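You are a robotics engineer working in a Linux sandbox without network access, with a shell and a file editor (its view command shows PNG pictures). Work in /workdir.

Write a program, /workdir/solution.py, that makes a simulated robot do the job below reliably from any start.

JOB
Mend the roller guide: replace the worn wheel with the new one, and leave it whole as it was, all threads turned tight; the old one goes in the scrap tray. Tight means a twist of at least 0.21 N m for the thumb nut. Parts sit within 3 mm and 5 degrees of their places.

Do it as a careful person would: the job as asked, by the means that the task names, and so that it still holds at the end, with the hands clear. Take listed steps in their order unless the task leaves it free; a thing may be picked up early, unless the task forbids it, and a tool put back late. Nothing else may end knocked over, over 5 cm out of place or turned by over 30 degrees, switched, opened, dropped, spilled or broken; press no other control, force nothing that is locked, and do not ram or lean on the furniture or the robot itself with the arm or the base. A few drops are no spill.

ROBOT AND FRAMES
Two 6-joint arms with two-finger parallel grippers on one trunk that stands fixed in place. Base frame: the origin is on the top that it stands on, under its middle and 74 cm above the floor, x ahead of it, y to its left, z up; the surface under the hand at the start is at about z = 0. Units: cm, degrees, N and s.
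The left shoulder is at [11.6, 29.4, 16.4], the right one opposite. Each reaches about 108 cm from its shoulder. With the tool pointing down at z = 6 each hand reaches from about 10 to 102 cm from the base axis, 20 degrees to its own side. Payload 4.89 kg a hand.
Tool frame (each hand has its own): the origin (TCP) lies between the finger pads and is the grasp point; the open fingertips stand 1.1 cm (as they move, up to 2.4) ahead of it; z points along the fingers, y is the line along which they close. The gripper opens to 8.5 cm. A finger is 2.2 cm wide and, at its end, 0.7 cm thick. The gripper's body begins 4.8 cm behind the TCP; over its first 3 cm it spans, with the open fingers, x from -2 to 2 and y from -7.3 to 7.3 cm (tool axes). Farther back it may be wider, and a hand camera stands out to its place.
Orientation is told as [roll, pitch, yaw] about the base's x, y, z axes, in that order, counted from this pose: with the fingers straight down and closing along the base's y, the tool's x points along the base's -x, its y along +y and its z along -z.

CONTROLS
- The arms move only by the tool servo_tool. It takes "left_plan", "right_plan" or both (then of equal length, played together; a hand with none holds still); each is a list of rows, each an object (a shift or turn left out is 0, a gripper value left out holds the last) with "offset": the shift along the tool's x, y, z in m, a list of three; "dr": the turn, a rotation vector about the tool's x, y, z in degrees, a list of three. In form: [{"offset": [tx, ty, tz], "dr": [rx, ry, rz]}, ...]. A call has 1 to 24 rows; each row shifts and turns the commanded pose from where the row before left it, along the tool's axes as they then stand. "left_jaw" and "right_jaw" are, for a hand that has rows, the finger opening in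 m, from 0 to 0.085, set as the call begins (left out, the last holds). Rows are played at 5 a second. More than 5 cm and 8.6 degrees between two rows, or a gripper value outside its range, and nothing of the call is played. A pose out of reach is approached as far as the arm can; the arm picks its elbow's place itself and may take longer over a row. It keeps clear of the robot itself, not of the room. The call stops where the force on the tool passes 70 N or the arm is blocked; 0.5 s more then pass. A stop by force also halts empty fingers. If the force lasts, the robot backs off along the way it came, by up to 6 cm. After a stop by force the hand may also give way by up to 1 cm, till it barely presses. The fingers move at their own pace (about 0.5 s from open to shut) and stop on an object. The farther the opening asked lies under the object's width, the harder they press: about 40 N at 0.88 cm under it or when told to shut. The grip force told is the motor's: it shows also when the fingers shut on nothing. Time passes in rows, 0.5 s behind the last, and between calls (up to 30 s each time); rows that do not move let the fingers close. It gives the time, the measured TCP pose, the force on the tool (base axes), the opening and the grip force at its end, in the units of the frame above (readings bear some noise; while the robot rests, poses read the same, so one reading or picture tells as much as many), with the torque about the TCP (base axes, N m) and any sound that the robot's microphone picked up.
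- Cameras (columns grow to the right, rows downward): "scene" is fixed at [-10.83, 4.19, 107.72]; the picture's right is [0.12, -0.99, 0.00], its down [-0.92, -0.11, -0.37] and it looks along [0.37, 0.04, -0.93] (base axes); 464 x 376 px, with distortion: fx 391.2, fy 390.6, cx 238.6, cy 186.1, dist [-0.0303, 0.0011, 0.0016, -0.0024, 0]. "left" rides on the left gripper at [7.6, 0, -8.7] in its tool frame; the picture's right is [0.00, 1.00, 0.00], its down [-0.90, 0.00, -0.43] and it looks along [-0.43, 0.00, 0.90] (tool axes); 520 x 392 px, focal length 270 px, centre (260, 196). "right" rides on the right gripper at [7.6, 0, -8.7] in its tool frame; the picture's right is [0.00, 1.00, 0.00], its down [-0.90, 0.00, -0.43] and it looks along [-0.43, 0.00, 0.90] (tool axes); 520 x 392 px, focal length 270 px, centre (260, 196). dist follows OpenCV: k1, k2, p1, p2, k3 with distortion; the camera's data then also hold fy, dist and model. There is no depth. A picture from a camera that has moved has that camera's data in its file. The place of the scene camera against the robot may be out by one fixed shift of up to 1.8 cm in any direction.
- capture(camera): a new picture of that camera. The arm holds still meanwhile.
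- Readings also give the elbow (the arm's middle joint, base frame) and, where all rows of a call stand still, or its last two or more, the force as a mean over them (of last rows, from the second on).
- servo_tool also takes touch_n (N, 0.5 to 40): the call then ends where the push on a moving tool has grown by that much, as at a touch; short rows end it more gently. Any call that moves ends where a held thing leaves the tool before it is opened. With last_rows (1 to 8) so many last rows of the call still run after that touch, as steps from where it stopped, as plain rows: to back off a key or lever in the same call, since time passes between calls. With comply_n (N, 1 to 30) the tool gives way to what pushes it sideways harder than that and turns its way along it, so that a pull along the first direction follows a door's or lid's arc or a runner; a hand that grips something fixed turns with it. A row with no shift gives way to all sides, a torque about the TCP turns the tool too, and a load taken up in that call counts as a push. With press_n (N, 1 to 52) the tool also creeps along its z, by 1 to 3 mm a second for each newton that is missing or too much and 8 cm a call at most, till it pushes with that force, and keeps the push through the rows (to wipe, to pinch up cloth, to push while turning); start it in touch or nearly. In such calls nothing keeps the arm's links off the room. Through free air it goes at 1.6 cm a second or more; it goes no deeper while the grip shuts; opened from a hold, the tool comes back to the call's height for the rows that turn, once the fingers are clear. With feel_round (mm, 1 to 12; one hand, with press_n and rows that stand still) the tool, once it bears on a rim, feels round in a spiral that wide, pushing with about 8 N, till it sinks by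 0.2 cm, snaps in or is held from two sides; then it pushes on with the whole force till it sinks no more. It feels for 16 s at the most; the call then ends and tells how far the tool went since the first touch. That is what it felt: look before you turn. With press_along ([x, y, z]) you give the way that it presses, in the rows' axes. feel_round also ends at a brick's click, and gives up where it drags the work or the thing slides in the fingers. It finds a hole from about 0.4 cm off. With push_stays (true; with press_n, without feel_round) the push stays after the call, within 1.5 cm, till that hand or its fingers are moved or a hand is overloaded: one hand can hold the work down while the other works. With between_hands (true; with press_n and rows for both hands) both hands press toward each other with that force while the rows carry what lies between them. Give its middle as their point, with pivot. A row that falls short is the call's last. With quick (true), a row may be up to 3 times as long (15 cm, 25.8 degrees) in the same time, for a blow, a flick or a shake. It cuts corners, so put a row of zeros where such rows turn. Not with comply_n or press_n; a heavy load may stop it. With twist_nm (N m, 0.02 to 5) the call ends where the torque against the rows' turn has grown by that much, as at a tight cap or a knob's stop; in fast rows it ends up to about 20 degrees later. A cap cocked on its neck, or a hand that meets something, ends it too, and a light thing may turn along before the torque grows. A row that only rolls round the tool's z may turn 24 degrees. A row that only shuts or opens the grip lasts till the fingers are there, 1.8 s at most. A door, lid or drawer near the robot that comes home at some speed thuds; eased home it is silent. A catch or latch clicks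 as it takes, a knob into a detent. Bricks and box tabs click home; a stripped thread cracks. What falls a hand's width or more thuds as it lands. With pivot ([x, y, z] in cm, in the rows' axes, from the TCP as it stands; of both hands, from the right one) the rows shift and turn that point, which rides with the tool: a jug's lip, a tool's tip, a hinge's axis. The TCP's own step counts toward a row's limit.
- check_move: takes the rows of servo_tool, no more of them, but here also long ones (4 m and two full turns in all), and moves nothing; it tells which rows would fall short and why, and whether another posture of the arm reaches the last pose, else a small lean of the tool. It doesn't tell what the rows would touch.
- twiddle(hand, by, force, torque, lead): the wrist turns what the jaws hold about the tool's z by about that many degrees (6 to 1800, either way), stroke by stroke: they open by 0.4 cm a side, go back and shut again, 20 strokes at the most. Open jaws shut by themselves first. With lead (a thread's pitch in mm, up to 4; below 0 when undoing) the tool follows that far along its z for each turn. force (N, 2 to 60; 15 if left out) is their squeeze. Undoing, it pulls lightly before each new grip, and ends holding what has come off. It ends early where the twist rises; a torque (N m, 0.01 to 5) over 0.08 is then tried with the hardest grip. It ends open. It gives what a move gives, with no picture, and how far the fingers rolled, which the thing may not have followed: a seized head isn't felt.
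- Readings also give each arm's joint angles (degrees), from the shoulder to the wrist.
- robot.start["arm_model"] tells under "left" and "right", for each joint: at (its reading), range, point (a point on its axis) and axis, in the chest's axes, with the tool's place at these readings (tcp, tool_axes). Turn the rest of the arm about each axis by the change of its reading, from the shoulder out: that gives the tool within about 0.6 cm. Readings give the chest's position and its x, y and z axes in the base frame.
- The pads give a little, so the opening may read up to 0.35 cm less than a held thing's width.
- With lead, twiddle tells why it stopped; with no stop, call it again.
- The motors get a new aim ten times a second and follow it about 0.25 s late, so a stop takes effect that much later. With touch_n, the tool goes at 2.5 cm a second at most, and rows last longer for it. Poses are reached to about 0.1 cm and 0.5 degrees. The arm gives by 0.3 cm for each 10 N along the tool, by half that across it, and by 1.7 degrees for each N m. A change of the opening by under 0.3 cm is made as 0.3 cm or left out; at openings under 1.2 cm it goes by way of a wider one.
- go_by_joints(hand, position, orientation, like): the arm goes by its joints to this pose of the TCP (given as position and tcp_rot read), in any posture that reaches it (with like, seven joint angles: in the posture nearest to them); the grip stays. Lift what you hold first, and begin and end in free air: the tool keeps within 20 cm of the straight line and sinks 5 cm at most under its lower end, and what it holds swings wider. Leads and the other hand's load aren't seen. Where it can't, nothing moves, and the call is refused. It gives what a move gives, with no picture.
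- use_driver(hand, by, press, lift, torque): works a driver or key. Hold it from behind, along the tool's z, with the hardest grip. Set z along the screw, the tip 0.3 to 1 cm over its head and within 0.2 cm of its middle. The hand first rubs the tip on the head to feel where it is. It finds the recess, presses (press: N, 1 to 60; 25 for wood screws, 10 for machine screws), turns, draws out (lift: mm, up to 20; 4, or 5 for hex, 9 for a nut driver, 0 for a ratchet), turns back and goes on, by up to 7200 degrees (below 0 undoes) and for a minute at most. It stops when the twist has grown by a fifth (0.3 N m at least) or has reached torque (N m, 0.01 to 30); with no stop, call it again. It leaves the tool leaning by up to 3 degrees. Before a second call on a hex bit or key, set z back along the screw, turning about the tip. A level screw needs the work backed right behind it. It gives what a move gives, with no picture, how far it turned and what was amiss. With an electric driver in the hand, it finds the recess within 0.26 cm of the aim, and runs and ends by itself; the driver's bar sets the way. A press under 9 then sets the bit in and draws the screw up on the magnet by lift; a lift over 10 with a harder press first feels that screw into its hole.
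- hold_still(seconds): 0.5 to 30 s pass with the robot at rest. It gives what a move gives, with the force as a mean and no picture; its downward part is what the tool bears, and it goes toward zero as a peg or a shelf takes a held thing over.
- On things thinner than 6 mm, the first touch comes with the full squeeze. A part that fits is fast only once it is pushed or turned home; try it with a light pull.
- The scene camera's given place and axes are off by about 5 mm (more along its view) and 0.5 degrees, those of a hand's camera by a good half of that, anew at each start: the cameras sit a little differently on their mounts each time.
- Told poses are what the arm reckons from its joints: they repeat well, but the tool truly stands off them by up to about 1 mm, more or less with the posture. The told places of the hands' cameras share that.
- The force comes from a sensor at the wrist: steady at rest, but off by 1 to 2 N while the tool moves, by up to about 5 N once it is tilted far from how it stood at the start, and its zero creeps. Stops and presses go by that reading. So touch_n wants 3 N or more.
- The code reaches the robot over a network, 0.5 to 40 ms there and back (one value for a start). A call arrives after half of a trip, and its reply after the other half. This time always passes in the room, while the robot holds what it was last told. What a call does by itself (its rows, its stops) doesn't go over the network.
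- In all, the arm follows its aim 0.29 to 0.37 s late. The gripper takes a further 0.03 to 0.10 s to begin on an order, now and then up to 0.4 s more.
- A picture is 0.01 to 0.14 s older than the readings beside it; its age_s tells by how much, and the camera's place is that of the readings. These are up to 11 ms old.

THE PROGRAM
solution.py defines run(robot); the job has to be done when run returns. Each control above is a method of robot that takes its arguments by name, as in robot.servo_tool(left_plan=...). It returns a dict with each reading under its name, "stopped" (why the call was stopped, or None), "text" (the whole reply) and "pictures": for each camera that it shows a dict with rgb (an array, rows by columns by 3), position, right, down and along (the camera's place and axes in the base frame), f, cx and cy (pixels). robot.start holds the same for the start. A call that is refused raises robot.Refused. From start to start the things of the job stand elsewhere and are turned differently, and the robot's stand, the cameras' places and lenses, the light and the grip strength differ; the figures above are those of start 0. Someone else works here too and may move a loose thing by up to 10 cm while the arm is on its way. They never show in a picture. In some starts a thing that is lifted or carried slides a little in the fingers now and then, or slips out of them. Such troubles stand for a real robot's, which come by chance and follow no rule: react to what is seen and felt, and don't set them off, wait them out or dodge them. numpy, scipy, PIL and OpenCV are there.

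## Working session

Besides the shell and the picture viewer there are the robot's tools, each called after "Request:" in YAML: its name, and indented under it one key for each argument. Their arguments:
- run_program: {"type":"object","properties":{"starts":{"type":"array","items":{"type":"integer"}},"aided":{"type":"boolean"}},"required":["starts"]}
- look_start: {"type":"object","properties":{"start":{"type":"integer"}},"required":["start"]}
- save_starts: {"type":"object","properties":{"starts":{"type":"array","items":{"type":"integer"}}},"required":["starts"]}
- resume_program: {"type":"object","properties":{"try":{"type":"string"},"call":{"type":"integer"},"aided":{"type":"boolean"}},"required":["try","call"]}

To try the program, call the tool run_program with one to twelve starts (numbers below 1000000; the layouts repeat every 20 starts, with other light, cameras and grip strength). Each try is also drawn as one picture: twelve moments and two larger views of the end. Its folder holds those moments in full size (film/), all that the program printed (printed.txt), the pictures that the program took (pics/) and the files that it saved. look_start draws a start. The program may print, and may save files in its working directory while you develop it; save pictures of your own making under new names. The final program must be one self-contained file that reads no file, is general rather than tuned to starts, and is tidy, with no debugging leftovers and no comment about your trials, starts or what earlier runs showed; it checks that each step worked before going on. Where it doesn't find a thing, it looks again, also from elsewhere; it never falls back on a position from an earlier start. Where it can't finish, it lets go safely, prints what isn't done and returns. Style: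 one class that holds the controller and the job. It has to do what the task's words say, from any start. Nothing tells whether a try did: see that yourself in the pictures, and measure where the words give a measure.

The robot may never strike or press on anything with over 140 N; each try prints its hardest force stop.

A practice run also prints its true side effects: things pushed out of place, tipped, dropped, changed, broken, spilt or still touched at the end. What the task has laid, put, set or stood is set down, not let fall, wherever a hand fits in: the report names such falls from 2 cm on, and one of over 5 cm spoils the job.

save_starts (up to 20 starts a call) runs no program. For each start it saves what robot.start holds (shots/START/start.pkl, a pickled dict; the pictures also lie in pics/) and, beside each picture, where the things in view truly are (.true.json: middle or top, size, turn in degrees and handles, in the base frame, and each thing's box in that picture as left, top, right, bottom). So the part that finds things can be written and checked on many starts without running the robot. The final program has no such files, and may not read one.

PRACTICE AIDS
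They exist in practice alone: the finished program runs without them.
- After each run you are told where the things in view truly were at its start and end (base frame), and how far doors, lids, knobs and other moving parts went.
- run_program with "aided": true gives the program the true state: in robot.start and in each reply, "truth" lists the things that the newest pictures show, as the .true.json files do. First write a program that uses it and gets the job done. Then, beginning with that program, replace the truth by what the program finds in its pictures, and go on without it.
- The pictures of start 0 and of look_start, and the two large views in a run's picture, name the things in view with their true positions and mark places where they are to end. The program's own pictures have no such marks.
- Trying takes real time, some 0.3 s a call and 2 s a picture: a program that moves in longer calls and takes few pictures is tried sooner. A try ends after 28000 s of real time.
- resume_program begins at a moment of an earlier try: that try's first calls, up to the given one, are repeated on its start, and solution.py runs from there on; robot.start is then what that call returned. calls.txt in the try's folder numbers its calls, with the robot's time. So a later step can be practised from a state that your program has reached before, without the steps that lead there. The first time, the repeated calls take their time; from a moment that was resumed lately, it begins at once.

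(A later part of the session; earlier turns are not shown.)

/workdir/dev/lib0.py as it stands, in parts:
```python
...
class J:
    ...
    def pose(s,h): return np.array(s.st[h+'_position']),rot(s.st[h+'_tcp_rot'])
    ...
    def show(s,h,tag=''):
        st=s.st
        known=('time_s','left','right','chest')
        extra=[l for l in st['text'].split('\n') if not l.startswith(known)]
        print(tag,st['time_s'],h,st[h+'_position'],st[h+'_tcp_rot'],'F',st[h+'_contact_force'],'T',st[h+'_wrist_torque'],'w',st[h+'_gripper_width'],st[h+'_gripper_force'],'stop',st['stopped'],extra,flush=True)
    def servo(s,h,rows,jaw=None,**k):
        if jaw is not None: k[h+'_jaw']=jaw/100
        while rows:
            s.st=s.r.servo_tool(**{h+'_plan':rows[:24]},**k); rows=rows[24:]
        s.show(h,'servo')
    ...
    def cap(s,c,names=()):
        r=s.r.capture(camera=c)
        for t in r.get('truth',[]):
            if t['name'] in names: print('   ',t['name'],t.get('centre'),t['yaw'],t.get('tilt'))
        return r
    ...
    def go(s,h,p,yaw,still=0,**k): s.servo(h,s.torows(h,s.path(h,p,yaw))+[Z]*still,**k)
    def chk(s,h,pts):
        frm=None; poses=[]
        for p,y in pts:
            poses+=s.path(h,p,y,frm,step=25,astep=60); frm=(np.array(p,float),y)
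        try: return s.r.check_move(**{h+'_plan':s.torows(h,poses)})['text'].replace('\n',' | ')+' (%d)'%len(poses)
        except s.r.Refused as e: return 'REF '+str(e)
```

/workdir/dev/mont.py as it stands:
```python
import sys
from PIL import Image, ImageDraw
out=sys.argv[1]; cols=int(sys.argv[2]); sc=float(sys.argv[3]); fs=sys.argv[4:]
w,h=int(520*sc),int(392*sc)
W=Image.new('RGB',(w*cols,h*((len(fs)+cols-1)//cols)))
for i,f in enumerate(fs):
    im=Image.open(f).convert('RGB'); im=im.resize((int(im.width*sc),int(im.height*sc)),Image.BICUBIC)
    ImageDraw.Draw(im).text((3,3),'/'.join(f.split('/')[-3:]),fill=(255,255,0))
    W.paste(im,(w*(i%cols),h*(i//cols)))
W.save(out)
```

```bash
cd /workdir; ls runs; cat runs/*start14/printed.txt
```

```text
002_start1
003_start1
004_start0
004_start14
004_start15
004_start19
servo 0.9 left [45.26, 38.75, 42.01] [0.0, -0.1, 0.0] F [-0.1, -0.2, 0.3] T [0.03, -0.01, 0.0] w 8.53 0.1 stop None []
servo 1.9 right [38.75, -0.67, 41.95] [0.0, -0.1, 0.1] F [-0.6, -1.0, 0.3] T [0.14, -0.09, 0.0] w 8.53 0.0 stop None []
servo 4.2 right [35.96, -21.95, 42.05] [0.0, -0.1, 0.1] F [0.0, -0.1, 0.2] T [0.0, 0.02, 0.0] w 8.53 0.1 stop None []
servo 6.1 left [36.01, 28.01, 41.98] [0.0, 0.0, 0.0] F [1.1, -0.3, 0.4] T [0.04, 0.16, 0.01] w 8.53 0.1 stop None []
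servo 10.6 left [-2.07, 71.94, 42.02] [0.1, -0.1, 110.0] F [0.2, -0.2, 0.5] T [0.04, 0.05, 0.0] w 8.53 0.1 stop None []
time_s: 10.6
left_position: [-2.07, 71.94, 42.02]
left_tcp_rot: [0.1, -0.1, 110.0]
left_contact_force: [0.2, -0.2, 0.5]
left_mean force: [-0.68, -0.12, 0.36]
left_wrist_torque: [0.04, 0.05, 0.0]
left_gripper_width: 8.53
left_gripper_force: 0.1
left_joint angles: [-130.6, -27.2, 0.0, 99.4, 72.3, 90.1, -20.6]
left_elbow: [19.2, 27.69, 54.21]
right_position: [35.98, -21.9, 42.05]
right_tcp_rot: [0.0, -0.1, 0.2]
right_contact_force: [0.0, -0.4, 0.0]
right_mean force: [0.0, -0.57, -0.02]
right_wrist_torque: [0.05, 0.03, 0.0]
right_gripper_width: 8.53
right_gripper_force: 0.1
right_joint angles: [12.0, -19.9, 0.0, 95.3, 75.5, 90.1, 11.9]
right_elbow: [-8.31, -44.3, 56.4]
left joints allow a turn about the tool's z of: [150.0, -190.0]
chest position: [-0.0, 0.0, 16.39]
chest axes: [[1.0, 0.0001, 0.0], [-0.0001, 1.0, 0.0], [0.0, 0.0, 1.0]]
servo 13.0 right [33.15, 4.94, 41.96] [0.0, 0.3, -0.4] F [-0.1, -0.6, 0.3] T [0.08, -0.03, 0.0] w 8.53 0.1 stop None []
right (17.5, 32.6) 0 right hand would fall short: row 2, 3 (row 2: the arm would meet the other arm; short by 18.5 cm and 0.0 degrees; another posture of the arm reaches the last pose) (3) 0.5
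right (17.5, 32.6) 90 right hand would fall short: row 2, 3 (row 2: the arm would meet the other arm; short by 18.5 cm and 45.0 degrees; no clear posture reaches the last pose from here; it does with the tool turned by [11.0, 11.0, 0.0] degrees about the base axes) (3) 0.5
right (17.5, 32.6) 180 right hand would fall short: row 3, 4, 5 (row 3: the arm would meet the other arm; short by 8.9 cm and 44.0 degrees; another posture of the arm reaches the last pose) (5) 0.8
right (17.5, 32.6) -90 right hand would fall short: row 2, 3 (row 2: the arm would meet the other arm; short by 18.5 cm and 44.0 degrees; no clear posture reaches the last pose from here; it does with the tool turned by [11.0, 11.0, 0.0] degrees about the base axes) (3) 0.5
right (11.5, 19.2) 0 every row is in reach (3) 0.2
right (11.5, 19.2) 90 every row is in reach (3) 0.2
right (11.5, 19.2) 180 every row is in reach (5) 0.2
right (11.5, 19.2) -90 every row is in reach (3) 0.2
right (15.5, -1.7) 0 every row is in reach (3) 0.2
right (15.5, -1.7) 90 every row is in reach (3) 0.2
right (15.5, -1.7) 180 every row is in reach (5) 0.2
right (15.5, -1.7) -90 every row is in reach (3) 0.2
right (15.8, 6) 0 every row is in reach (2) 0.2
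right (15.8, 6) 90 every row is in reach (3) 0.2
right (15.8, 6) 180 every row is in reach (5) 0.2
right (15.8, 6) -90 every row is in reach (3) 0.2
right (17.6, 13.4) 0 every row is in reach (2) 0.2
right (17.6, 13.4) 90 every row is in reach (3) 0.2
right (17.6, 13.4) 180 every row is in reach (5) 0.2
right (17.6, 13.4) -90 every row is in reach (3) 0.2
right (17.4, 21.6) 0 right hand would fall short: row 2, 3 (row 2: the arm would meet the other arm; short by 8.1 cm and 0.0 degrees; another posture of the arm reaches the last pose) (3) 0.3
right (17.4, 21.6) 90 right hand would fall short: row 2, 3 (row 2: the arm would meet the other arm; short by 8.1 cm and 25.0 degrees; another posture of the arm reaches the last pose) (3) 0.4
right (17.4, 21.6) 180 right hand would fall short: row 3, 4, 5 (row 3: the arm would meet the other arm; short by 0.8 cm and 5.0 degrees; another posture of the arm reaches the last pose) (5) 0.6
right (17.4, 21.6) -90 right hand would fall short: row 2, 3 (row 2: the arm would meet the other arm; short by 8.1 cm and 24.0 degrees; another posture of the arm reaches the last pose) (3) 0.4
right (21.6, 28.9) 0 right hand would fall short: row 2, 3 (row 2: the arm would meet the other arm; short by 13.1 cm and 0.0 degrees; another posture of the arm reaches the last pose) (3) 0.5
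right (21.6, 28.9) 90 right hand would fall short: row 2, 3 (row 2: the arm would meet the other arm; short by 13.0 cm and 36.0 degrees; another posture of the arm reaches the last pose) (3) 0.5
right (21.6, 28.9) 180 right hand would fall short: row 3, 4, 5 (row 3: the arm would meet the other arm; short by 4.7 cm and 27.0 degrees; another posture of the arm reaches the last pose) (5) 0.7
right (21.6, 28.9) -90 right hand would fall short: row 2, 3 (row 2: the arm would meet the other arm; short by 13.0 cm and 36.0 degrees; another posture of the arm reaches the last pose) (3) 0.5
right (28.5, 33.6) 0 right hand would fall short: row 2, 3 (row 2: the arm would meet the other arm; short by 12.2 cm and 0.0 degrees; another posture of the arm reaches the last pose) (3) 0.4
right (28.5, 33.6) 90 right hand would fall short: row 2, 3 (row 2: the arm would meet the other arm; short by 12.2 cm and 32.0 degrees; another posture of the arm reaches the last pose) (3) 0.4
right (28.5, 33.6) 180 right hand would fall short: row 3, 4, 5 (row 3: the arm would meet the other arm; short by 3.5 cm and 18.0 degrees; another posture of the arm reaches the last pose) (5) 0.6
right (28.5, 33.6) -90 right hand would fall short: row 2, 3 (row 2: the arm would meet the other arm; short by 12.2 cm and 32.0 degrees; another posture of the arm reaches the last pose) (3) 0.4
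right (35, 40) 0 right hand would fall short: row 2, 3 (row 2: the arm would meet the other arm; short by 15.5 cm and 0.0 degrees; another posture of the arm reaches the last pose) (3) 0.4
right (35, 40) 90 right hand would fall short: row 2, 3 (row 2: the arm would meet the other arm; short by 15.5 cm and 35.0 degrees; another posture of the arm reaches the last pose) (3) 0.3
right (35, 40) 180 right hand would fall short: row 3, 4, 5 (row 3: the arm would meet the other arm; short by 5.4 cm and 25.0 degrees; another posture of the arm reaches the last pose) (5) 0.6
right (35, 40) -90 right hand would fall short: row 2, 3 (row 2: the arm would meet the other arm; short by 15.5 cm and 35.0 degrees; another posture of the arm reaches the last pose) (3) 0.4
right (10.6, -12.1) 0 every row is in reach (3) 0.2
right (10.6, -12.1) 90 every row is in reach (3) 0.2
right (10.6, -12.1) 180 every row is in reach (5) 0.2
right (10.6, -12.1) -90 every row is in reach (3) 0.2
right (25.1, -34.4) 0 right hand would fall short: row 4 (row 4: the arm would meet the robot's body; short by 10.1 cm and 0.0 degrees; no clear posture reaches the last pose from here; it does with the tool turned by [-11.0, 11.0, 0.0] degrees about the base axes) (4) 0.3
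right (25.1, -34.4) 90 right hand would fall short: row 4 (row 4: the arm would meet the robot's body; short by 12.6 cm and 0.0 degrees; no clear posture reaches the last pose from here; it does with the tool turned by [-11.0, -11.0, 0.0] degrees about the base axes) (4) 0.3
right (25.1, -34.4) 180 right hand would fall short: row 4, 5 (row 4: joint 6 at its end (1 is at the shoulder); short by 3.3 cm and 15.0 degrees; no clear posture reaches the last pose from here; it does with the tool turned by [-11.0, -11.0, 0.0] degrees about the base axes) (5) 0.2
right (25.1, -34.4) -90 right hand would fall short: row 4 (row 4: the arm would meet the robot's body; short by 12.6 cm and 0.0 degrees; no clear posture reaches the last pose from here; it does with the tool turned by [0.0, 15.0, 0.0] degrees about the base axes) (4) 0.3
right (19.4, -30.4) 0 right hand would fall short: row 3 (row 3: the arm would meet the robot's body; short by 13.3 cm and 0.0 degrees; no clear posture reaches the last pose from here; it does with the tool turned by [-30.0, 0.0, 0.0] degrees about the base axes) (3) 0.3
right (19.4, -30.4) 90 right hand would fall short: row 3 (row 3: the arm would meet the robot's body; short by 20.4 cm and 0.0 degrees; no clear posture reaches the last pose from here; it does with the tool turned by [-11.0, -11.0, 0.0] degrees about the base axes) (3) 0.3
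right (19.4, -30.4) 180 right hand would fall short: row 4, 5 (row 4: joint 6 at its end (1 is at the shoulder); short by 1.6 cm and 7.0 degrees; no clear posture reaches the last pose from here; it does with the tool turned by [-11.0, -11.0, 0.0] degrees about the base axes) (5) 0.3
right (19.4, -30.4) -90 right hand would fall short: row 3 (row 3: the arm would meet the robot's body; short by 20.4 cm and 0.0 degrees; no clear posture reaches the last pose from here; it does with the tool turned by [-11.0, -11.0, 0.0] degrees about the base axes) (3) 0.3
right (20.5, -28.8) 0 right hand would fall short: row 3 (row 3: the arm would meet the robot's body; short by 11.8 cm and 0.0 degrees; no clear posture reaches the last pose from here; it does with the tool turned by [-11.0, 11.0, 0.0] degrees about the base axes) (3) 0.2
right (20.5, -28.8) 90 right hand would fall short: row 3 (row 3: the arm would meet the robot's body; short by 15.5 cm and 0.0 degrees; another posture of the arm reaches the last pose) (3) 0.3
right (20.5, -28.8) 180 right hand would fall short: row 4, 5 (row 4: joint 6 at its end (1 is at the shoulder); short by 0.7 cm and 3.0 degrees; another posture of the arm reaches the last pose) (5) 0.2
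right (20.5, -28.8) -90 right hand would fall short: row 3 (row 3: the arm would meet the robot's body; short by 15.5 cm and 0.0 degrees; another posture of the arm reaches the last pose) (3) 0.2
right (14.3, -23.2) 0 right hand would fall short: row 3 (row 3: the arm would meet the robot's body; short by 9.7 cm and 0.0 degrees; no clear posture reaches the last pose from here; it does with the tool turned by [-15.0, 0.0, 0.0] degrees about the base axes) (3) 0.3
right (14.3, -23.2) 90 right hand would fall short: row 3 (row 3: the arm would meet the robot's body; short by 12.2 cm and 0.0 degrees; no clear posture reaches the last pose from here; it does with the tool turned by [0.0, -15.0, 0.0] degrees about the base axes) (3) 0.2
right (14.3, -23.2) 180 right hand would fall short: row 5 (row 5: the arm would meet the robot's body; short by 4.2 cm and 0.0 degrees; no clear posture reaches the last pose from here; it does with the tool turned by [0.0, -15.0, 0.0] degrees about the base axes) (5) 0.3
right (14.3, -23.2) -90 right hand would fall short: row 3 (row 3: the arm would meet the robot's body; short by 12.2 cm and 0.0 degrees; no clear posture reaches the last pose from here; it does with the tool turned by [0.0, 15.0, 0.0] degrees about the base axes) (3) 0.3
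right (19.8, -21.6) 0 right hand would fall short: row 3 (row 3: the arm would meet the robot's body; short by 0.6 cm and 0.0 degrees; no clear posture reaches the last pose from here; it does with the tool turned by [-15.0, 0.0, 0.0] degrees about the base axes) (3) 0.2
right (19.8, -21.6) 90 right hand would fall short: row 3 (row 3: the arm would meet the robot's body; short by 0.6 cm and 0.0 degrees; no clear posture reaches the last pose from here; it does with the tool turned by [0.0, -15.0, 0.0] degrees about the base axes) (3) 0.2
right (19.8, -21.6) 180 right hand would fall short: row 5 (row 5: the arm would meet the robot's body; short by 0.6 cm and 0.0 degrees; no clear posture reaches the last pose from here; it does with the tool turned by [15.0, 0.0, 0.0] degrees about the base axes) (5) 0.3
right (19.8, -21.6) -90 right hand would fall short: row 3 (row 3: the arm would meet the robot's body; short by 0.6 cm and 0.0 degrees; no clear posture reaches the last pose from here; it does with the tool turned by [0.0, 15.0, 0.0] degrees about the base axes) (3) 0.3
right (25.1, -31.6) 0 right hand would fall short: row 3 (row 3: the arm would meet the robot's body; short by 8.0 cm and 0.0 degrees; no clear posture reaches the last pose from here; it does with the tool turned by [-15.0, 0.0, 0.0] degrees about the base axes) (3) 0.3
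right (25.1, -31.6) 90 right hand would fall short: row 3 (row 3: the arm would meet the robot's body; short by 3.4 cm and 0.0 degrees; no clear posture reaches the last pose from here; it does with the tool turned by [-11.0, -11.0, 0.0] degrees about the base axes) (3) 0.2
right (25.1, -31.6) 180 right hand would fall short: row 4, 5 (row 4: joint 6 at its end (1 is at the shoulder); short by 2.0 cm and 10.0 degrees; no clear posture reaches the last pose from here; it does with the tool turned by [-11.0, -11.0, 0.0] degrees about the base axes) (5) 0.2
right (25.1, -31.6) -90 right hand would fall short: row 3 (row 3: the arm would meet the robot's body; short by 3.4 cm and 0.0 degrees; no clear posture reaches the last pose from here; it does with the tool turned by [0.0, 15.0, 0.0] degrees about the base axes) (3) 0.2
servo 19.8 right [28.01, 4.93, 39.93] [-0.1, 0.2, 179.8] F [-0.1, 0.2, 0.6] T [-0.03, -0.01, 0.0] w 8.53 0.0 stop None []
servo 23.3 right [28.02, -9.95, 40.02] [0.2, 0.0, 90.4] F [0.3, -0.2, -0.3] T [0.02, 0.05, 0.0] w 8.53 0.1 stop None []
servo 26.3 right [39.93, -30.04, 42.04] [0.2, 0.0, -0.2] F [0.7, -0.7, -0.1] T [0.09, 0.11, 0.0] w 8.53 0.0 stop None []
servo 31.0 right [-1.91, -72.07, 42.17] [0.3, -0.2, -109.8] F [0.0, -0.5, -0.7] T [0.07, 0.0, 0.0] w 8.53 0.1 stop None []
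time_s: 31.0
left_position: [-2.0, 71.89, 42.03]
left_tcp_rot: [0.2, -0.1, 109.9]
left_contact_force: [0.0, 0.2, 0.3]
left_mean force: [0.02, -0.05, 0.52]
left_wrist_torque: [-0.03, 0.03, -0.01]
left_gripper_width: 8.53
left_gripper_force: 0.0
left_joint angles: [-130.5, -27.2, 0.0, 99.4, 72.3, 90.1, -20.6]
left_elbow: [19.2, 27.69, 54.21]
right_position: [-1.91, -72.07, 42.17]
right_tcp_rot: [0.3, -0.2, -109.8]
right_contact_force: [0.0, -0.5, -0.7]
right_mean force: [-0.88, -0.16, -0.1]
right_wrist_torque: [0.07, 0.0, 0.0]
right_gripper_width: 8.53
right_gripper_force: 0.1
right_joint angles: [-130.5, -27.1, 0.0, 99.1, 72.1, 89.7, -20.7]
right_elbow: [19.12, -27.8, 54.3]
right joints allow a turn about the tool's z of: [190.0, -150.0]
chest position: [-0.0, 0.0, 16.39]
chest axes: [[1.0, -0.0001, 0.0], [0.0001, 1.0, 0.0], [0.0, 0.0, 1.0]]
servo 37.9 left [33.1, 12.23, 42.18] [0.0, -0.3, 0.1] F [0.4, -0.3, 0.3] T [0.05, 0.06, 0.0] w 8.53 0.0 stop None []
left (17.5, 32.6) 0 left hand would fall short: row 3 (row 3: the arm would meet the robot's body; short by 21.7 cm and 0.0 degrees; no clear posture reaches the last pose from here; it does with the tool turned by [21.0, 21.0, 0.0] degrees about the base axes) (3)
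left (17.5, 32.6) 90 left hand would fall short: row 2, 3 (row 2: the arm would meet the robot's body; short by 0.5 cm and 2.0 degrees; no clear posture reaches the last pose from here; it does with the tool turned by [21.0, 21.0, 0.0] degrees about the base axes) (3)
left (17.5, 32.6) -180 left hand would fall short: row 4, 5 (row 4: joint 6 at its end (1 is at the shoulder); short by 2.7 cm and 16.0 degrees; no clear posture reaches the last pose from here; it does with the tool turned by [15.0, 0.0, 0.0] degrees about the base axes) (5)
left (17.5, 32.6) -90 left hand would fall short: row 2, 3 (row 2: the arm would meet the robot's body; short by 0.6 cm and 2.0 degrees; no clear posture reaches the last pose from here; it does with the tool turned by [21.0, 21.0, 0.0] degrees about the base axes) (3)
left (11.5, 19.2) 0 left hand would fall short: row 3 (row 3: the arm would meet the robot's body; short by 1.7 cm and 0.0 degrees; no clear posture reaches the last pose from here; it does with the tool turned by [0.0, 15.0, 0.0] degrees about the base axes) (3)
left (11.5, 19.2) 90 left hand would fall short: row 3 (row 3: the arm would meet the robot's body; short by 1.7 cm and 0.0 degrees; no clear posture reaches the last pose from here; it does with the tool turned by [-11.0, -11.0, 0.0] degrees about the base axes) (3)
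left (11.5, 19.2) -180 left hand would fall short: row 5 (row 5: the arm would meet the robot's body; short by 1.7 cm and 0.0 degrees; no clear posture reaches the last pose from here; it does with the tool turned by [15.0, 0.0, 0.0] degrees about the base axes) (5)
left (11.5, 19.2) -90 left hand would fall short: row 3 (row 3: the arm would meet the robot's body; short by 1.7 cm and 0.0 degrees; no clear posture reaches the last pose from here; it does with the tool turned by [0.0, 15.0, 0.0] degrees about the base axes) (3)
left (15.5, -1.7) 0 every row is in reach (3)
left (15.5, -1.7) 90 every row is in reach (3)
left (15.5, -1.7) -180 every row is in reach (5)
left (15.5, -1.7) -90 every row is in reach (3)
left (15.8, 6) 0 every row is in reach (3)
left (15.8, 6) 90 every row is in reach (3)
left (15.8, 6) -180 every row is in reach (5)
left (15.8, 6) -90 every row is in reach (3)
left (17.6, 13.4) 0 every row is in reach (2)
left (17.6, 13.4) 90 every row is in reach (3)
left (17.6, 13.4) -180 every row is in reach (5)
left (17.6, 13.4) -90 every row is in reach (3)
left (17.4, 21.6) 0 left hand would fall short: row 3 (row 3: the arm would meet the robot's body; short by 1.8 cm and 0.0 degrees; no clear posture reaches the last pose from here; it does with the tool turned by [0.0, 15.0, 0.0] degrees about the base axes) (3)
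left (17.4, 21.6) 90 left hand would fall short: row 3 (row 3: the arm would meet the robot's body; short by 1.8 cm and 0.0 degrees; no clear posture reaches the last pose from here; it does with the tool turned by [0.0, -15.0, 0.0] degrees about the base axes) (3)
left (17.4, 21.6) -180 left hand would fall short: row 5 (row 5: the arm would meet the robot's body; short by 1.8 cm and 0.0 degrees; no clear posture reaches the last pose from here; it does with the tool turned by [15.0, 0.0, 0.0] degrees about the base axes) (5)
left (17.4, 21.6) -90 left hand would fall short: row 3 (row 3: the arm would meet the robot's body; short by 1.8 cm and 0.0 degrees; no clear posture reaches the last pose from here; it does with the tool turned by [0.0, 15.0, 0.0] degrees about the base axes) (3)
left (21.6, 28.9) 0 left hand would fall short: row 3 (row 3: the arm would meet the robot's body; short by 10.8 cm and 0.0 degrees; no clear posture reaches the last pose from here; it does with the tool turned by [0.0, 15.0, 0.0] degrees about the base axes) (3)
left (21.6, 28.9) 90 left hand would fall short: row 3 (row 3: the arm would meet the robot's body; short by 13.7 cm and 0.0 degrees; no clear posture reaches the last pose from here; it does with the tool turned by [0.0, 15.0, 0.0] degrees about the base axes) (3)
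left (21.6, 28.9) -180 left hand would fall short: row 4, 5 (row 4: joint 6 at its end (1 is at the shoulder); short by 0.6 cm and 4.0 degrees; another posture of the arm reaches the last pose) (5)
left (21.6, 28.9) -90 left hand would fall short: row 3 (row 3: the arm would meet the robot's body; short by 13.7 cm and 0.0 degrees; no clear posture reaches the last pose from here; it does with the tool turned by [0.0, 15.0, 0.0] degrees about the base axes) (3)
left (28.5, 33.6) 0 left hand would fall short: row 3 (row 3: the arm would meet the robot's body; short by 1.3 cm and 0.0 degrees; no clear posture reaches the last pose from here; it does with the tool turned by [-11.0, 11.0, 0.0] degrees about the base axes) (3)
left (28.5, 33.6) 90 left hand would fall short: row 3 (row 3: the arm would meet the robot's body; short by 1.3 cm and 0.0 degrees; no clear posture reaches the last pose from here; it does with the tool turned by [0.0, -15.0, 0.0] degrees about the base axes) (3)
left (28.5, 33.6) -180 left hand would fall short: row 4, 5 (row 4: joint 6 at its end (1 is at the shoulder); short by 2.0 cm and 14.0 degrees; no clear posture reaches the last pose from here; it does with the tool turned by [15.0, 0.0, 0.0] degrees about the base axes) (5)
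left (28.5, 33.6) -90 left hand would fall short: row 3 (row 3: the arm would meet the robot's body; short by 1.3 cm and 0.0 degrees; no clear posture reaches the last pose from here; it does with the tool turned by [0.0, 15.0, 0.0] degrees about the base axes) (3)
left (35, 40) 0 every row is in reach (3)
left (35, 40) 90 every row is in reach (3)
left (35, 40) -180 left hand would fall short: row 4, 5 (row 4: joint 6 at its end (1 is at the shoulder); short by 3.7 cm and 21.0 degrees; another posture of the arm reaches the last pose) (5)
left (35, 40) -90 every row is in reach (3)
left (10.6, -12.1) 0 every row is in reach (3)
left (10.6, -12.1) 90 every row is in reach (3)
left (10.6, -12.1) -180 every row is in reach (5)
left (10.6, -12.1) -90 every row is in reach (3)
left (25.1, -34.4) 0 left hand would fall short: row 3, 4 (row 3: the arm would meet the other arm; short by 13.5 cm and 0.0 degrees; another posture of the arm reaches the last pose) (4)
left (25.1, -34.4) 90 left hand would fall short: row 3, 4 (row 3: the arm would meet the other arm; short by 13.5 cm and 22.0 degrees; another posture of the arm reaches the last pose) (4)
left (25.1, -34.4) -180 left hand would fall short: row 4, 5 (row 4: the arm would meet the other arm; short by 13.2 cm and 43.0 degrees; another posture of the arm reaches the last pose) (5)
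left (25.1, -34.4) -90 left hand would fall short: row 3, 4 (row 3: the arm would meet the other arm; short by 13.5 cm and 22.0 degrees; another posture of the arm reaches the last pose) (4)
left (19.4, -30.4) 0 left hand would fall short: row 3, 4 (row 3: the arm would meet the other arm; short by 14.4 cm and 0.0 degrees; another posture of the arm reaches the last pose) (4)
left (19.4, -30.4) 90 left hand would fall short: row 3, 4 (row 3: the arm would meet the other arm; short by 14.5 cm and 24.0 degrees; another posture of the arm reaches the last pose) (4)
left (19.4, -30.4) -180 left hand would fall short: row 3, 4, 5 (row 3: the arm would meet the other arm; short by 0.9 cm and 3.0 degrees; another posture of the arm reaches the last pose) (5)
left (19.4, -30.4) -90 left hand would fall short: row 3, 4 (row 3: the arm would meet the other arm; short by 14.4 cm and 25.0 degrees; another posture of the arm reaches the last pose) (4)
left (20.5, -28.8) 0 left hand would fall short: row 3, 4 (row 3: the arm would meet the other arm; short by 12.5 cm and 0.0 degrees; another posture of the arm reaches the last pose) (4)
left (20.5, -28.8) 90 left hand would fall short: row 3, 4 (row 3: the arm would meet the other arm; short by 12.5 cm and 22.0 degrees; another posture of the arm reaches the last pose) (4)
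left (20.5, -28.8) -180 left hand would fall short: row 4, 5 (row 4: the arm would meet the other arm; short by 12.5 cm and 44.0 degrees; another posture of the arm reaches the last pose) (5)
left (20.5, -28.8) -90 left hand would fall short: row 3, 4 (row 3: the arm would meet the other arm; short by 12.5 cm and 22.0 degrees; another posture of the arm reaches the last pose) (4)
left (14.3, -23.2) 0 left hand would fall short: row 3, 4 (row 3: the arm would meet the other arm; short by 8.3 cm and 0.0 degrees; another posture of the arm reaches the last pose) (4)
left (14.3, -23.2) 90 left hand would fall short: row 3, 4 (row 3: the arm would meet the other arm; short by 8.5 cm and 16.0 degrees; another posture of the arm reaches the last pose) (4)
left (14.3, -23.2) -180 left hand would fall short: row 4, 5 (row 4: the arm would meet the other arm; short by 8.8 cm and 32.0 degrees; another posture of the arm reaches the last pose) (5)
left (14.3, -23.2) -90 left hand would fall short: row 3, 4 (row 3: the arm would meet the other arm; short by 8.3 cm and 16.0 degrees; another posture of the arm reaches the last pose) (4)
left (19.8, -21.6) 0 left hand would fall short: row 2, 3 (row 2: the arm would meet the other arm; short by 5.4 cm and 0.0 degrees; another posture of the arm reaches the last pose) (3)
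left (19.8, -21.6) 90 left hand would fall short: row 2, 3 (row 2: the arm would meet the other arm; short by 5.4 cm and 11.0 degrees; another posture of the arm reaches the last pose) (3)
left (19.8, -21.6) -180 left hand would fall short: row 4, 5 (row 4: the arm would meet the other arm; short by 5.5 cm and 23.0 degrees; another posture of the arm reaches the last pose) (5)
left (19.8, -21.6) -90 left hand would fall short: row 2, 3 (row 2: the arm would meet the other arm; short by 5.4 cm and 12.0 degrees; another posture of the arm reaches the last pose) (3)
left (25.1, -31.6) 0 left hand would fall short: row 3, 4 (row 3: the arm would meet the other arm; short by 11.7 cm and 0.0 degrees; another posture of the arm reaches the last pose) (4)
left (25.1, -31.6) 90 left hand would fall short: row 3, 4 (row 3: the arm would meet the other arm; short by 11.7 cm and 20.0 degrees; another posture of the arm reaches the last pose) (4)
left (25.1, -31.6) -180 left hand would fall short: row 4, 5 (row 4: the arm would meet the other arm; short by 11.5 cm and 40.0 degrees; another posture of the arm reaches the last pose) (5)
left (25.1, -31.6) -90 left hand would fall short: row 3, 4 (row 3: the arm would meet the other arm; short by 11.7 cm and 20.0 degrees; another posture of the arm reaches the last pose) (4)
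```

```bash
cd /workdir/runs; python3 /workdir/dev/mont.py /workdir/dev/m.png 4 0.9 $(ls 004_start14/pics/*.png | tail -n +4) $(ls 004_start0/pics/*.png | tail -n +4 | head -5)
```

```text
(no output)
```

View /workdir/dev/m.png

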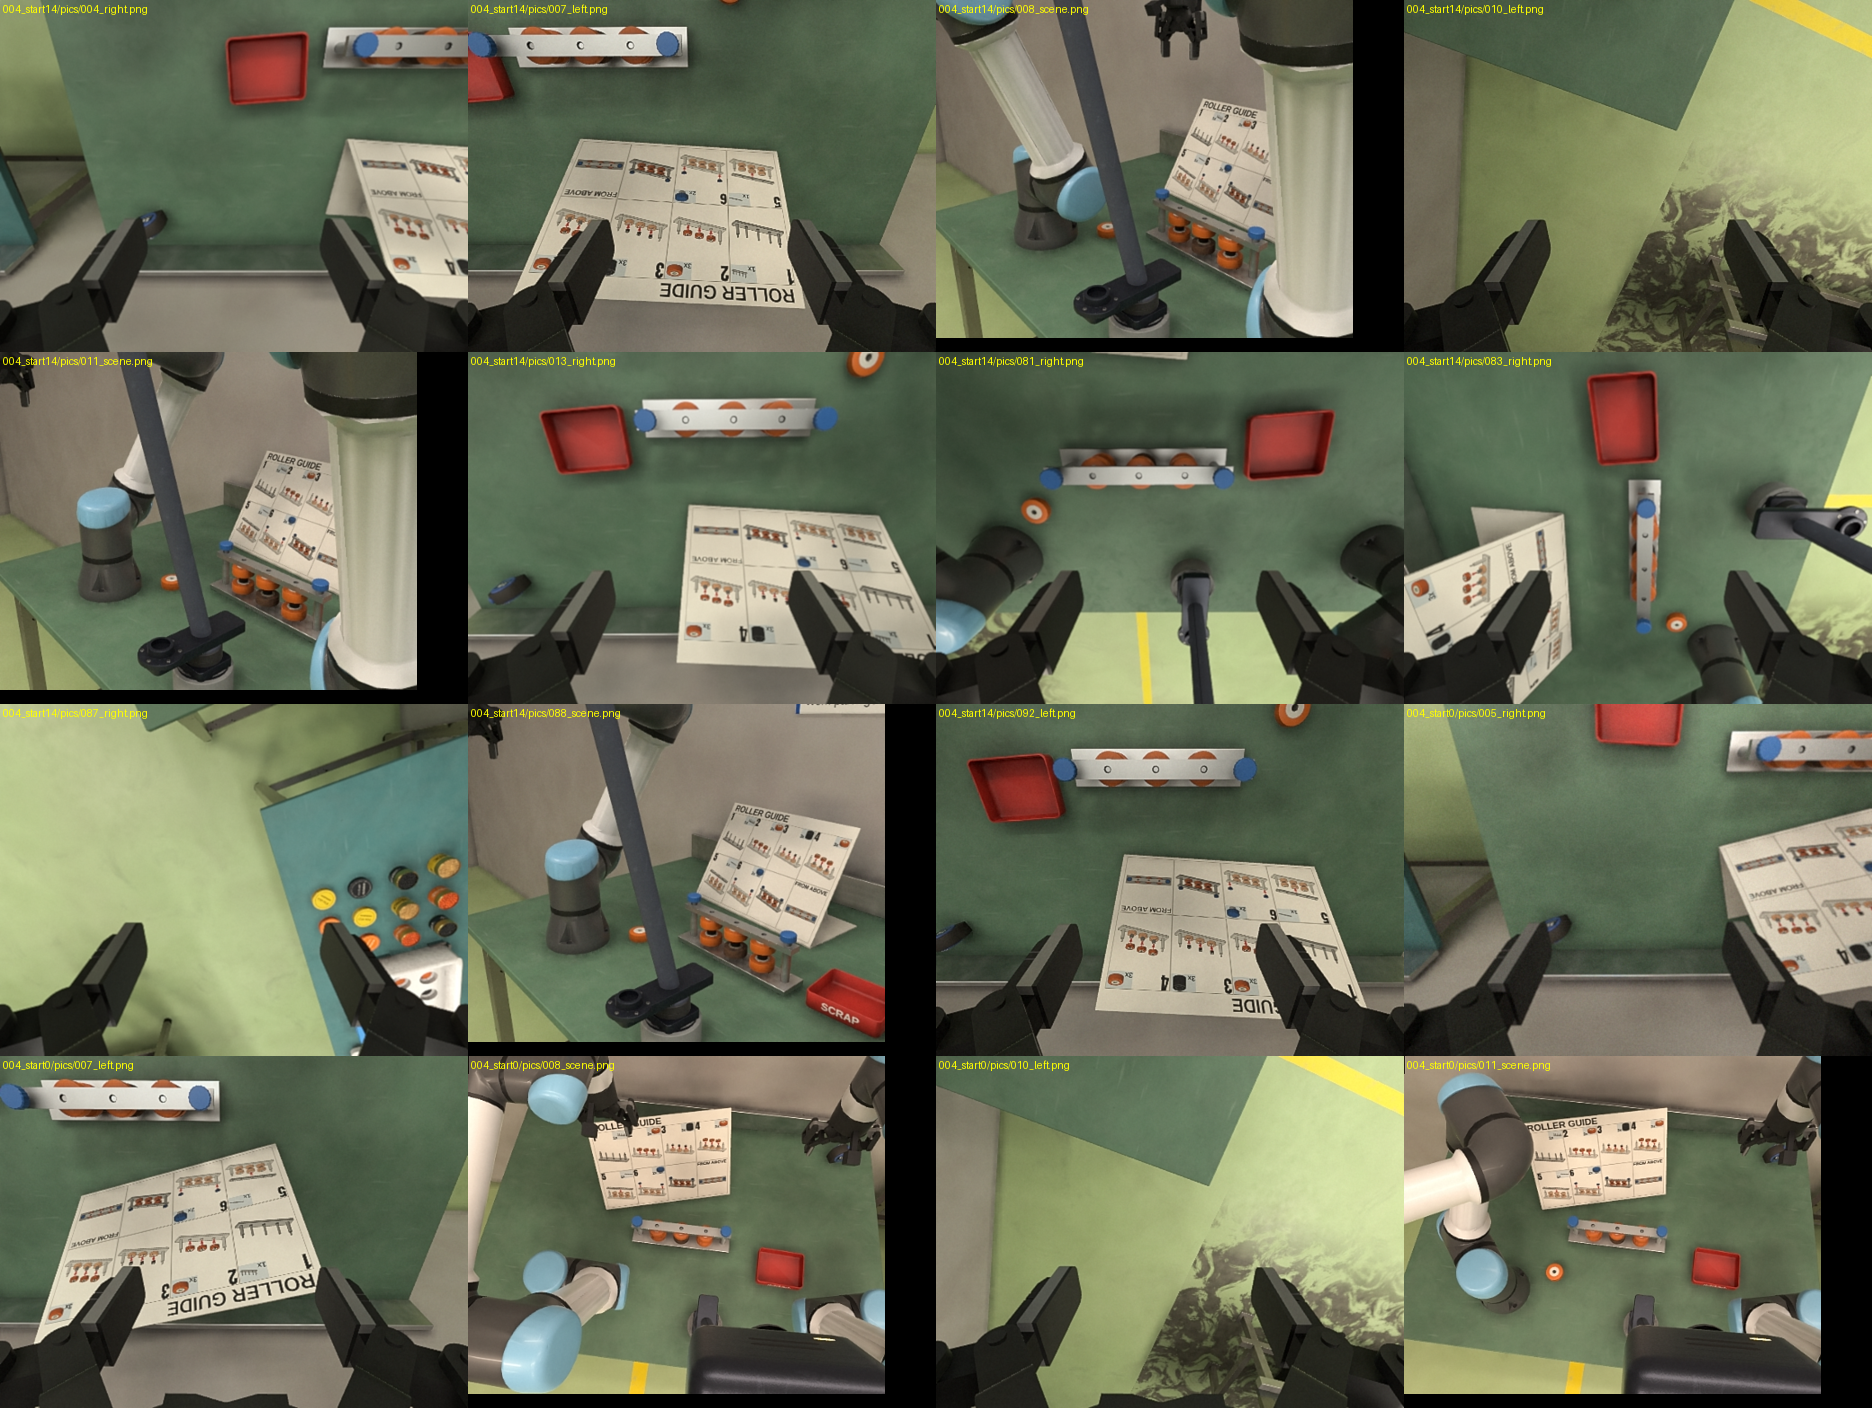

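```bash
cd /workdir && cat >> dev/lib0.py <<'EOF'
    def rest(s,h):
        sg=1 if h=='left' else -1
        ph=np.radians(132); r=38
        p=[6+r*np.cos(ph)+13.3*np.sin(ph), sg*(42+r*np.sin(ph)-13.3*np.cos(ph)),62]
        s.go(h,p,sg*100); print(s.st[h+'_joint angles'],s.st[h+'_elbow'])
    def dz(s,h,d,n=1,still=0,**k):
        s.servo(h,[{'offset':[0,0,-d/n/100]}]*n+[Z]*still,**k)
    def roll(s,h,a,pitch=0,extra=0,still=0,step=23.9,**k):
        n=int(np.ceil(abs(a)/step))
        s.servo(h,[{'offset':[0,0,(pitch*a/360+extra)/n/100],'dr':[0,0,a/n]}]*n+[Z]*still,**k)
EOF
sed -i "s/'F',st\[h+'_contact_force'\]/'F',st.get(h+'_mean force') or st[h+'_contact_force']/" dev/lib0.py
cat dev/lib0.py > solution.py; cat >> solution.py <<'EOF'
def run(robot):
    j=J(robot)
    for h in ('left','right'):
        p=j.pose(h)[0]; j.go(h,[p[0],p[1],42],0)
    j.rest('left')
    h='right'; gx,gy=31.5,5
    j.go(h,[gx,gy,42],0)
    for p in [(17.5,32.6),(12.9,27.8),(21.6,28.9),(28.5,33.6),(35,40)]:
        for y in (0,45,90,135,180):
            print('right',p,y,j.chk('right',[([p[0],p[1],25],y),([p[0],p[1],2.6],y)])[:120])
    for y,dx in ((-90,0),(0,0),(90,0),(180,0)):
        j.go(h,[gx,gy,21],y,still=2); j.cap(h)
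    def undo(y,park):
        j.go(h,[gx,y,17],-110,still=2,jaw=4.6); j.cap(h)
        j.go(h,[gx,y,12.66],-110,still=2); j.cap(h)
        for k in range(9):
            j.servo(h,[Z]*2,jaw=2.5)
            if k==0:
                j.roll(h,-30,pitch=0.125,step=5); j.roll(h,-290,pitch=0.125,still=3)
            else: j.roll(h,-320,pitch=0.125,still=3)
            f0=j.st[h+'_mean force'][2]
            j.dz(h,0.2,still=3); f1=j.st[h+'_mean force'][2]
            if k>=3: j.cap(h,['thumb nut'])
            if f1-f0>-1.5 and f1>-2.5: break
            j.dz(h,-0.2)
            j.servo(h,[Z]*1,jaw=4.2)
            j.roll(h,320)
        j.dz(h,3,2); j.go(h,[gx,y,18],180,still=2); j.cap(h)
        j.go(h,[park[0],park[1],18],180)
        j.go(h,[park[0],park[1],4.2],180,still=2); j.cap(h)
        j.dz(h,-1.5,6,touch_n=4)
        j.servo(h,[Z]*2,jaw=4.6); j.dz(h,5,2); j.cap(h,['thumb nut']); j.dz(h,10,3)
    undo(gy-13.2,(22,-15))
    undo(gy+13.2,(15,-13))
    j.go(h,[gx,gy,21],180,still=2); j.cap(h)
    j.go(h,[gx,gy,21],90,still=2,jaw=5); j.cap(h)
    def take(x,y,z,w,open_,name):
        j.go(h,[x,y,max(z+5,16)],90,jaw=open_,still=2); j.cap(h)
        j.go(h,[x,y,z],90,still=2); j.cap(h)
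        j.servo(h,[Z]*3,jaw=w-0.7); j.cap(h)
        j.dz(h,2,6,still=3); j.go(h,[x,y,18],90,still=3); j.cap(h,[name])
    def put(x,y,z,open_,name,yaw=90):
        j.go(h,[x,y,18],yaw); j.go(h,[x,y,z+0.8],yaw,still=2); j.cap(h)
        j.dz(h,-1.5,6,touch_n=4)
        j.servo(h,[Z]*2,jaw=open_); j.dz(h,5,2); j.cap(h,[name]); j.dz(h,10,3)
    take(gx,gy,10.8,2.8,5,'tie bar'); put(20.5,7,2.6,5,'tie bar')
    take(gx,gy,5.9+2.87,5.2,7,'wheel'); put(13,15,2.87,7,'wheel',180)
    take(gx,gy,7.02,2.2,4,'black spacer'); put(14,-4,2.92,4,'black spacer',180)
    take(gx,gy,1.9+2.87,5.2,7,'worn wheel'); put(33.4,-24.2,3.3,6.4,'worn wheel',90)
    for y in (180,90,0):
        j.go(h,[gx,gy,21],y,still=2,jaw=8.5); j.cap(h)
    j.go(h,[gx,gy,13],0,still=2,jaw=8.5); j.cap(h)
    j.go(h,[gx,gy-13.2,13],0,still=2,jaw=8.5); j.cap(h)
    j.go(h,[gx,gy,21],90,still=2,jaw=8.5)
EOF
```

```text
(no output)
```

Request:
run_program:
  starts: [7]
  aided: true

```text
start 7: the program ran to its end; ended at 338 s after 241 calls; force stops 0; side effects: none; picture: runs/005_start7/film.png
truly, at the start (base frame, cm): wheel middle [31.5, 12.4, 3.0], turned -90.0 degrees; wheel middle [31.5, 12.4, 7.0], turned -90.0 degrees; wheel middle [42.5, 22.4, 1.1], turned 74.0 degrees; wheel middle [31.5, 5.0, 7.0], turned -90.0 degrees; wheel middle [31.5, -2.4, 3.0], turned -90.0 degrees; wheel middle [31.5, -2.4, 7.0], turned -90.0 degrees; tie bar middle [31.5, 5.0, 8.8], turned -90.0 degrees; thumb nut middle [31.5, 18.2, 10.6], turned -90.0 degrees; thumb nut middle [31.5, -8.2, 10.6], turned -90.0 degrees; worn wheel middle [31.5, 5.0, 3.0], turned -90.0 degrees; scrap top [33.4, -24.2, 0.4], turned -69.0 degrees; leaflet middle [55.3, -4.2, 13.3], turned -93.0 degrees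; tape measure middle [69.0, -47.0, 3.3], turned -70.0 degrees; scrap tray middle [33.4, -24.2, 1.8], turned -69.0 degrees; guide base middle [31.5, 5.0, 5.1], turned -90.0 degrees
truly, at the end (base frame, cm): wheel middle [31.5, 12.4, 3.0], turned -90.0 degrees; wheel middle [31.5, 12.4, 7.0], turned -90.0 degrees; wheel middle [42.5, 22.4, 1.1], turned 74.0 degrees; black spacer middle [14.0, -4.0, 0.9], turned 0.0 degrees; wheel middle [13.0, 15.0, 1.1], turned -4.0 degrees; wheel middle [31.4, -2.4, 3.0], turned -90.0 degrees; wheel middle [31.4, -2.4, 7.0], turned -90.0 degrees; tie bar middle [20.5, 7.1, 0.6], turned -90.0 degrees; thumb nut middle [14.9, -13.0, 1.2], turned -41.0 degrees; thumb nut middle [22.1, -14.9, 1.2], turned -41.0 degrees; worn wheel middle [33.5, -24.2, 1.5], turned -90.0 degrees; scrap top [33.4, -24.2, 0.4], turned -69.0 degrees; guide base middle [31.4, 5.0, 5.1], turned -90.0 degrees; leaflet middle [55.3, -4.2, 13.3], turned -93.0 degrees; scrap tray middle [33.4, -24.2, 1.8], turned -69.0 degrees
1.54, 4.97, 15.99] [0.3, 0.2, 90.1] F [-0.5, 0.58, 0.62] T [-0.06, -0.07, -0.01] w 7.0 0.0 stop None []
servo 305.3 right [31.48, 5.02, 4.75] [-0.2, -0.3, 90.1] F [-0.25, 0.69, 0.23] T [-0.08, -0.09, -0.01] w 7.0 0.1 stop None []
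servo 306.8 right [31.46, 5.01, 4.76] [-0.1, -0.3, 89.6] F [-1.04, 0.78, 1.01] T [-0.15, -0.08, 0.0] w 5.2 34.4 stop None []
servo 309.3 right [31.47, 5.0, 6.7] [-0.1, -0.3, 89.6] F [-0.43, 0.5, -0.21] T [-0.1, -0.06, -0.02] w 5.2 34.1 stop None []
servo 311.1 right [31.49, 5.03, 18.01] [-0.2, 0.2, 90.1] F [-0.59, -0.21, -0.06] T [-0.03, -0.05, -0.03] w 5.2 33.9 stop None []
    worn wheel [31.5, 5.0, 16.3] -90.0 1
servo 313.6 right [33.48, -24.16, 17.95] [0.0, 0.1, 90.2] F [0.1, -0.2, 0.3] T [0.02, 0.01, -0.01] w 5.2 33.5 stop None []
servo 315.5 right [33.4, -24.18, 4.16] [0.0, 0.1, 90.2] F [0.66, 0.52, -0.04] T [-0.08, 0.0, 0.0] w 5.2 34.2 stop None []
servo 317.1 right [33.46, -24.17, 3.27] [0.0, 0.0, 90.2] F [0.2, 0.3, 2.0] T [-0.05, 0.0, 0.0] w 5.2 34.3 stop stopped in row 6 (right hand): the force on the tool changed by as much as was asked; the commanded pose now lies on the row's line, as far along as the tool got ["stopped in row 6 (right hand): the force on the tool changed by as much as was asked; the commanded pose now lies on the row's line, as far along as the tool got"]
servo 318.4 right [33.45, -24.17, 3.27] [0.0, 0.0, 90.2] F [-0.27, 0.21, 1.35] T [-0.01, -0.03, 0.0] w 6.4 0.1 stop None []
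servo 319.5 right [33.4, -24.18, 8.29] [-0.1, 0.0, 90.2] F [-1.2, -0.1, -0.5] T [0.01, -0.16, -0.02] w 6.4 0.2 stop None []
    worn wheel [33.5, -24.2, 1.5] -90.0 0
servo 320.8 right [33.43, -24.24, 18.24] [-0.1, 0.0, 90.2] F [-0.4, 0.2, 0.0] T [-0.03, -0.05, -0.01] w 6.4 0.1 stop None []
servo 324.3 right [31.69, 5.02, 21.08] [-0.2, -0.2, 179.5] F [-0.49, 0.32, 0.67] T [0.04, -0.08, 0.0] w 8.48 0.1 stop None []
servo 327.8 right [31.49, 5.02, 20.99] [0.1, 0.0, 90.2] F [-0.3, -0.18, 0.68] T [0.03, -0.04, 0.0] w 8.48 0.1 stop None []
servo 331.3 right [31.48, 5.03, 20.96] [-0.1, -0.1, -0.2] F [-0.83, -0.06, 0.31] T [0.05, -0.14, -0.01] w 8.48 0.0 stop None []
servo 332.8 right [31.48, 4.94, 13.02] [0.2, 0.2, 0.3] F [-0.17, 0.42, 0.45] T [0.04, -0.05, 0.0] w 8.48 0.1 stop None []
servo 334.7 right [31.42, -8.15, 12.99] [0.0, -0.2, -0.2] F [-0.63, -0.22, 0.55] T [-0.13, -0.04, -0.01] w 8.48 0.1 stop None []
servo 338.2 right [31.55, 5.0, 21.04] [-0.1, 0.1, 90.1] F [-0.21, -0.04, 0.01] T [0.01, 0.0, -0.02] w 8.48 0.0 stop None []
```

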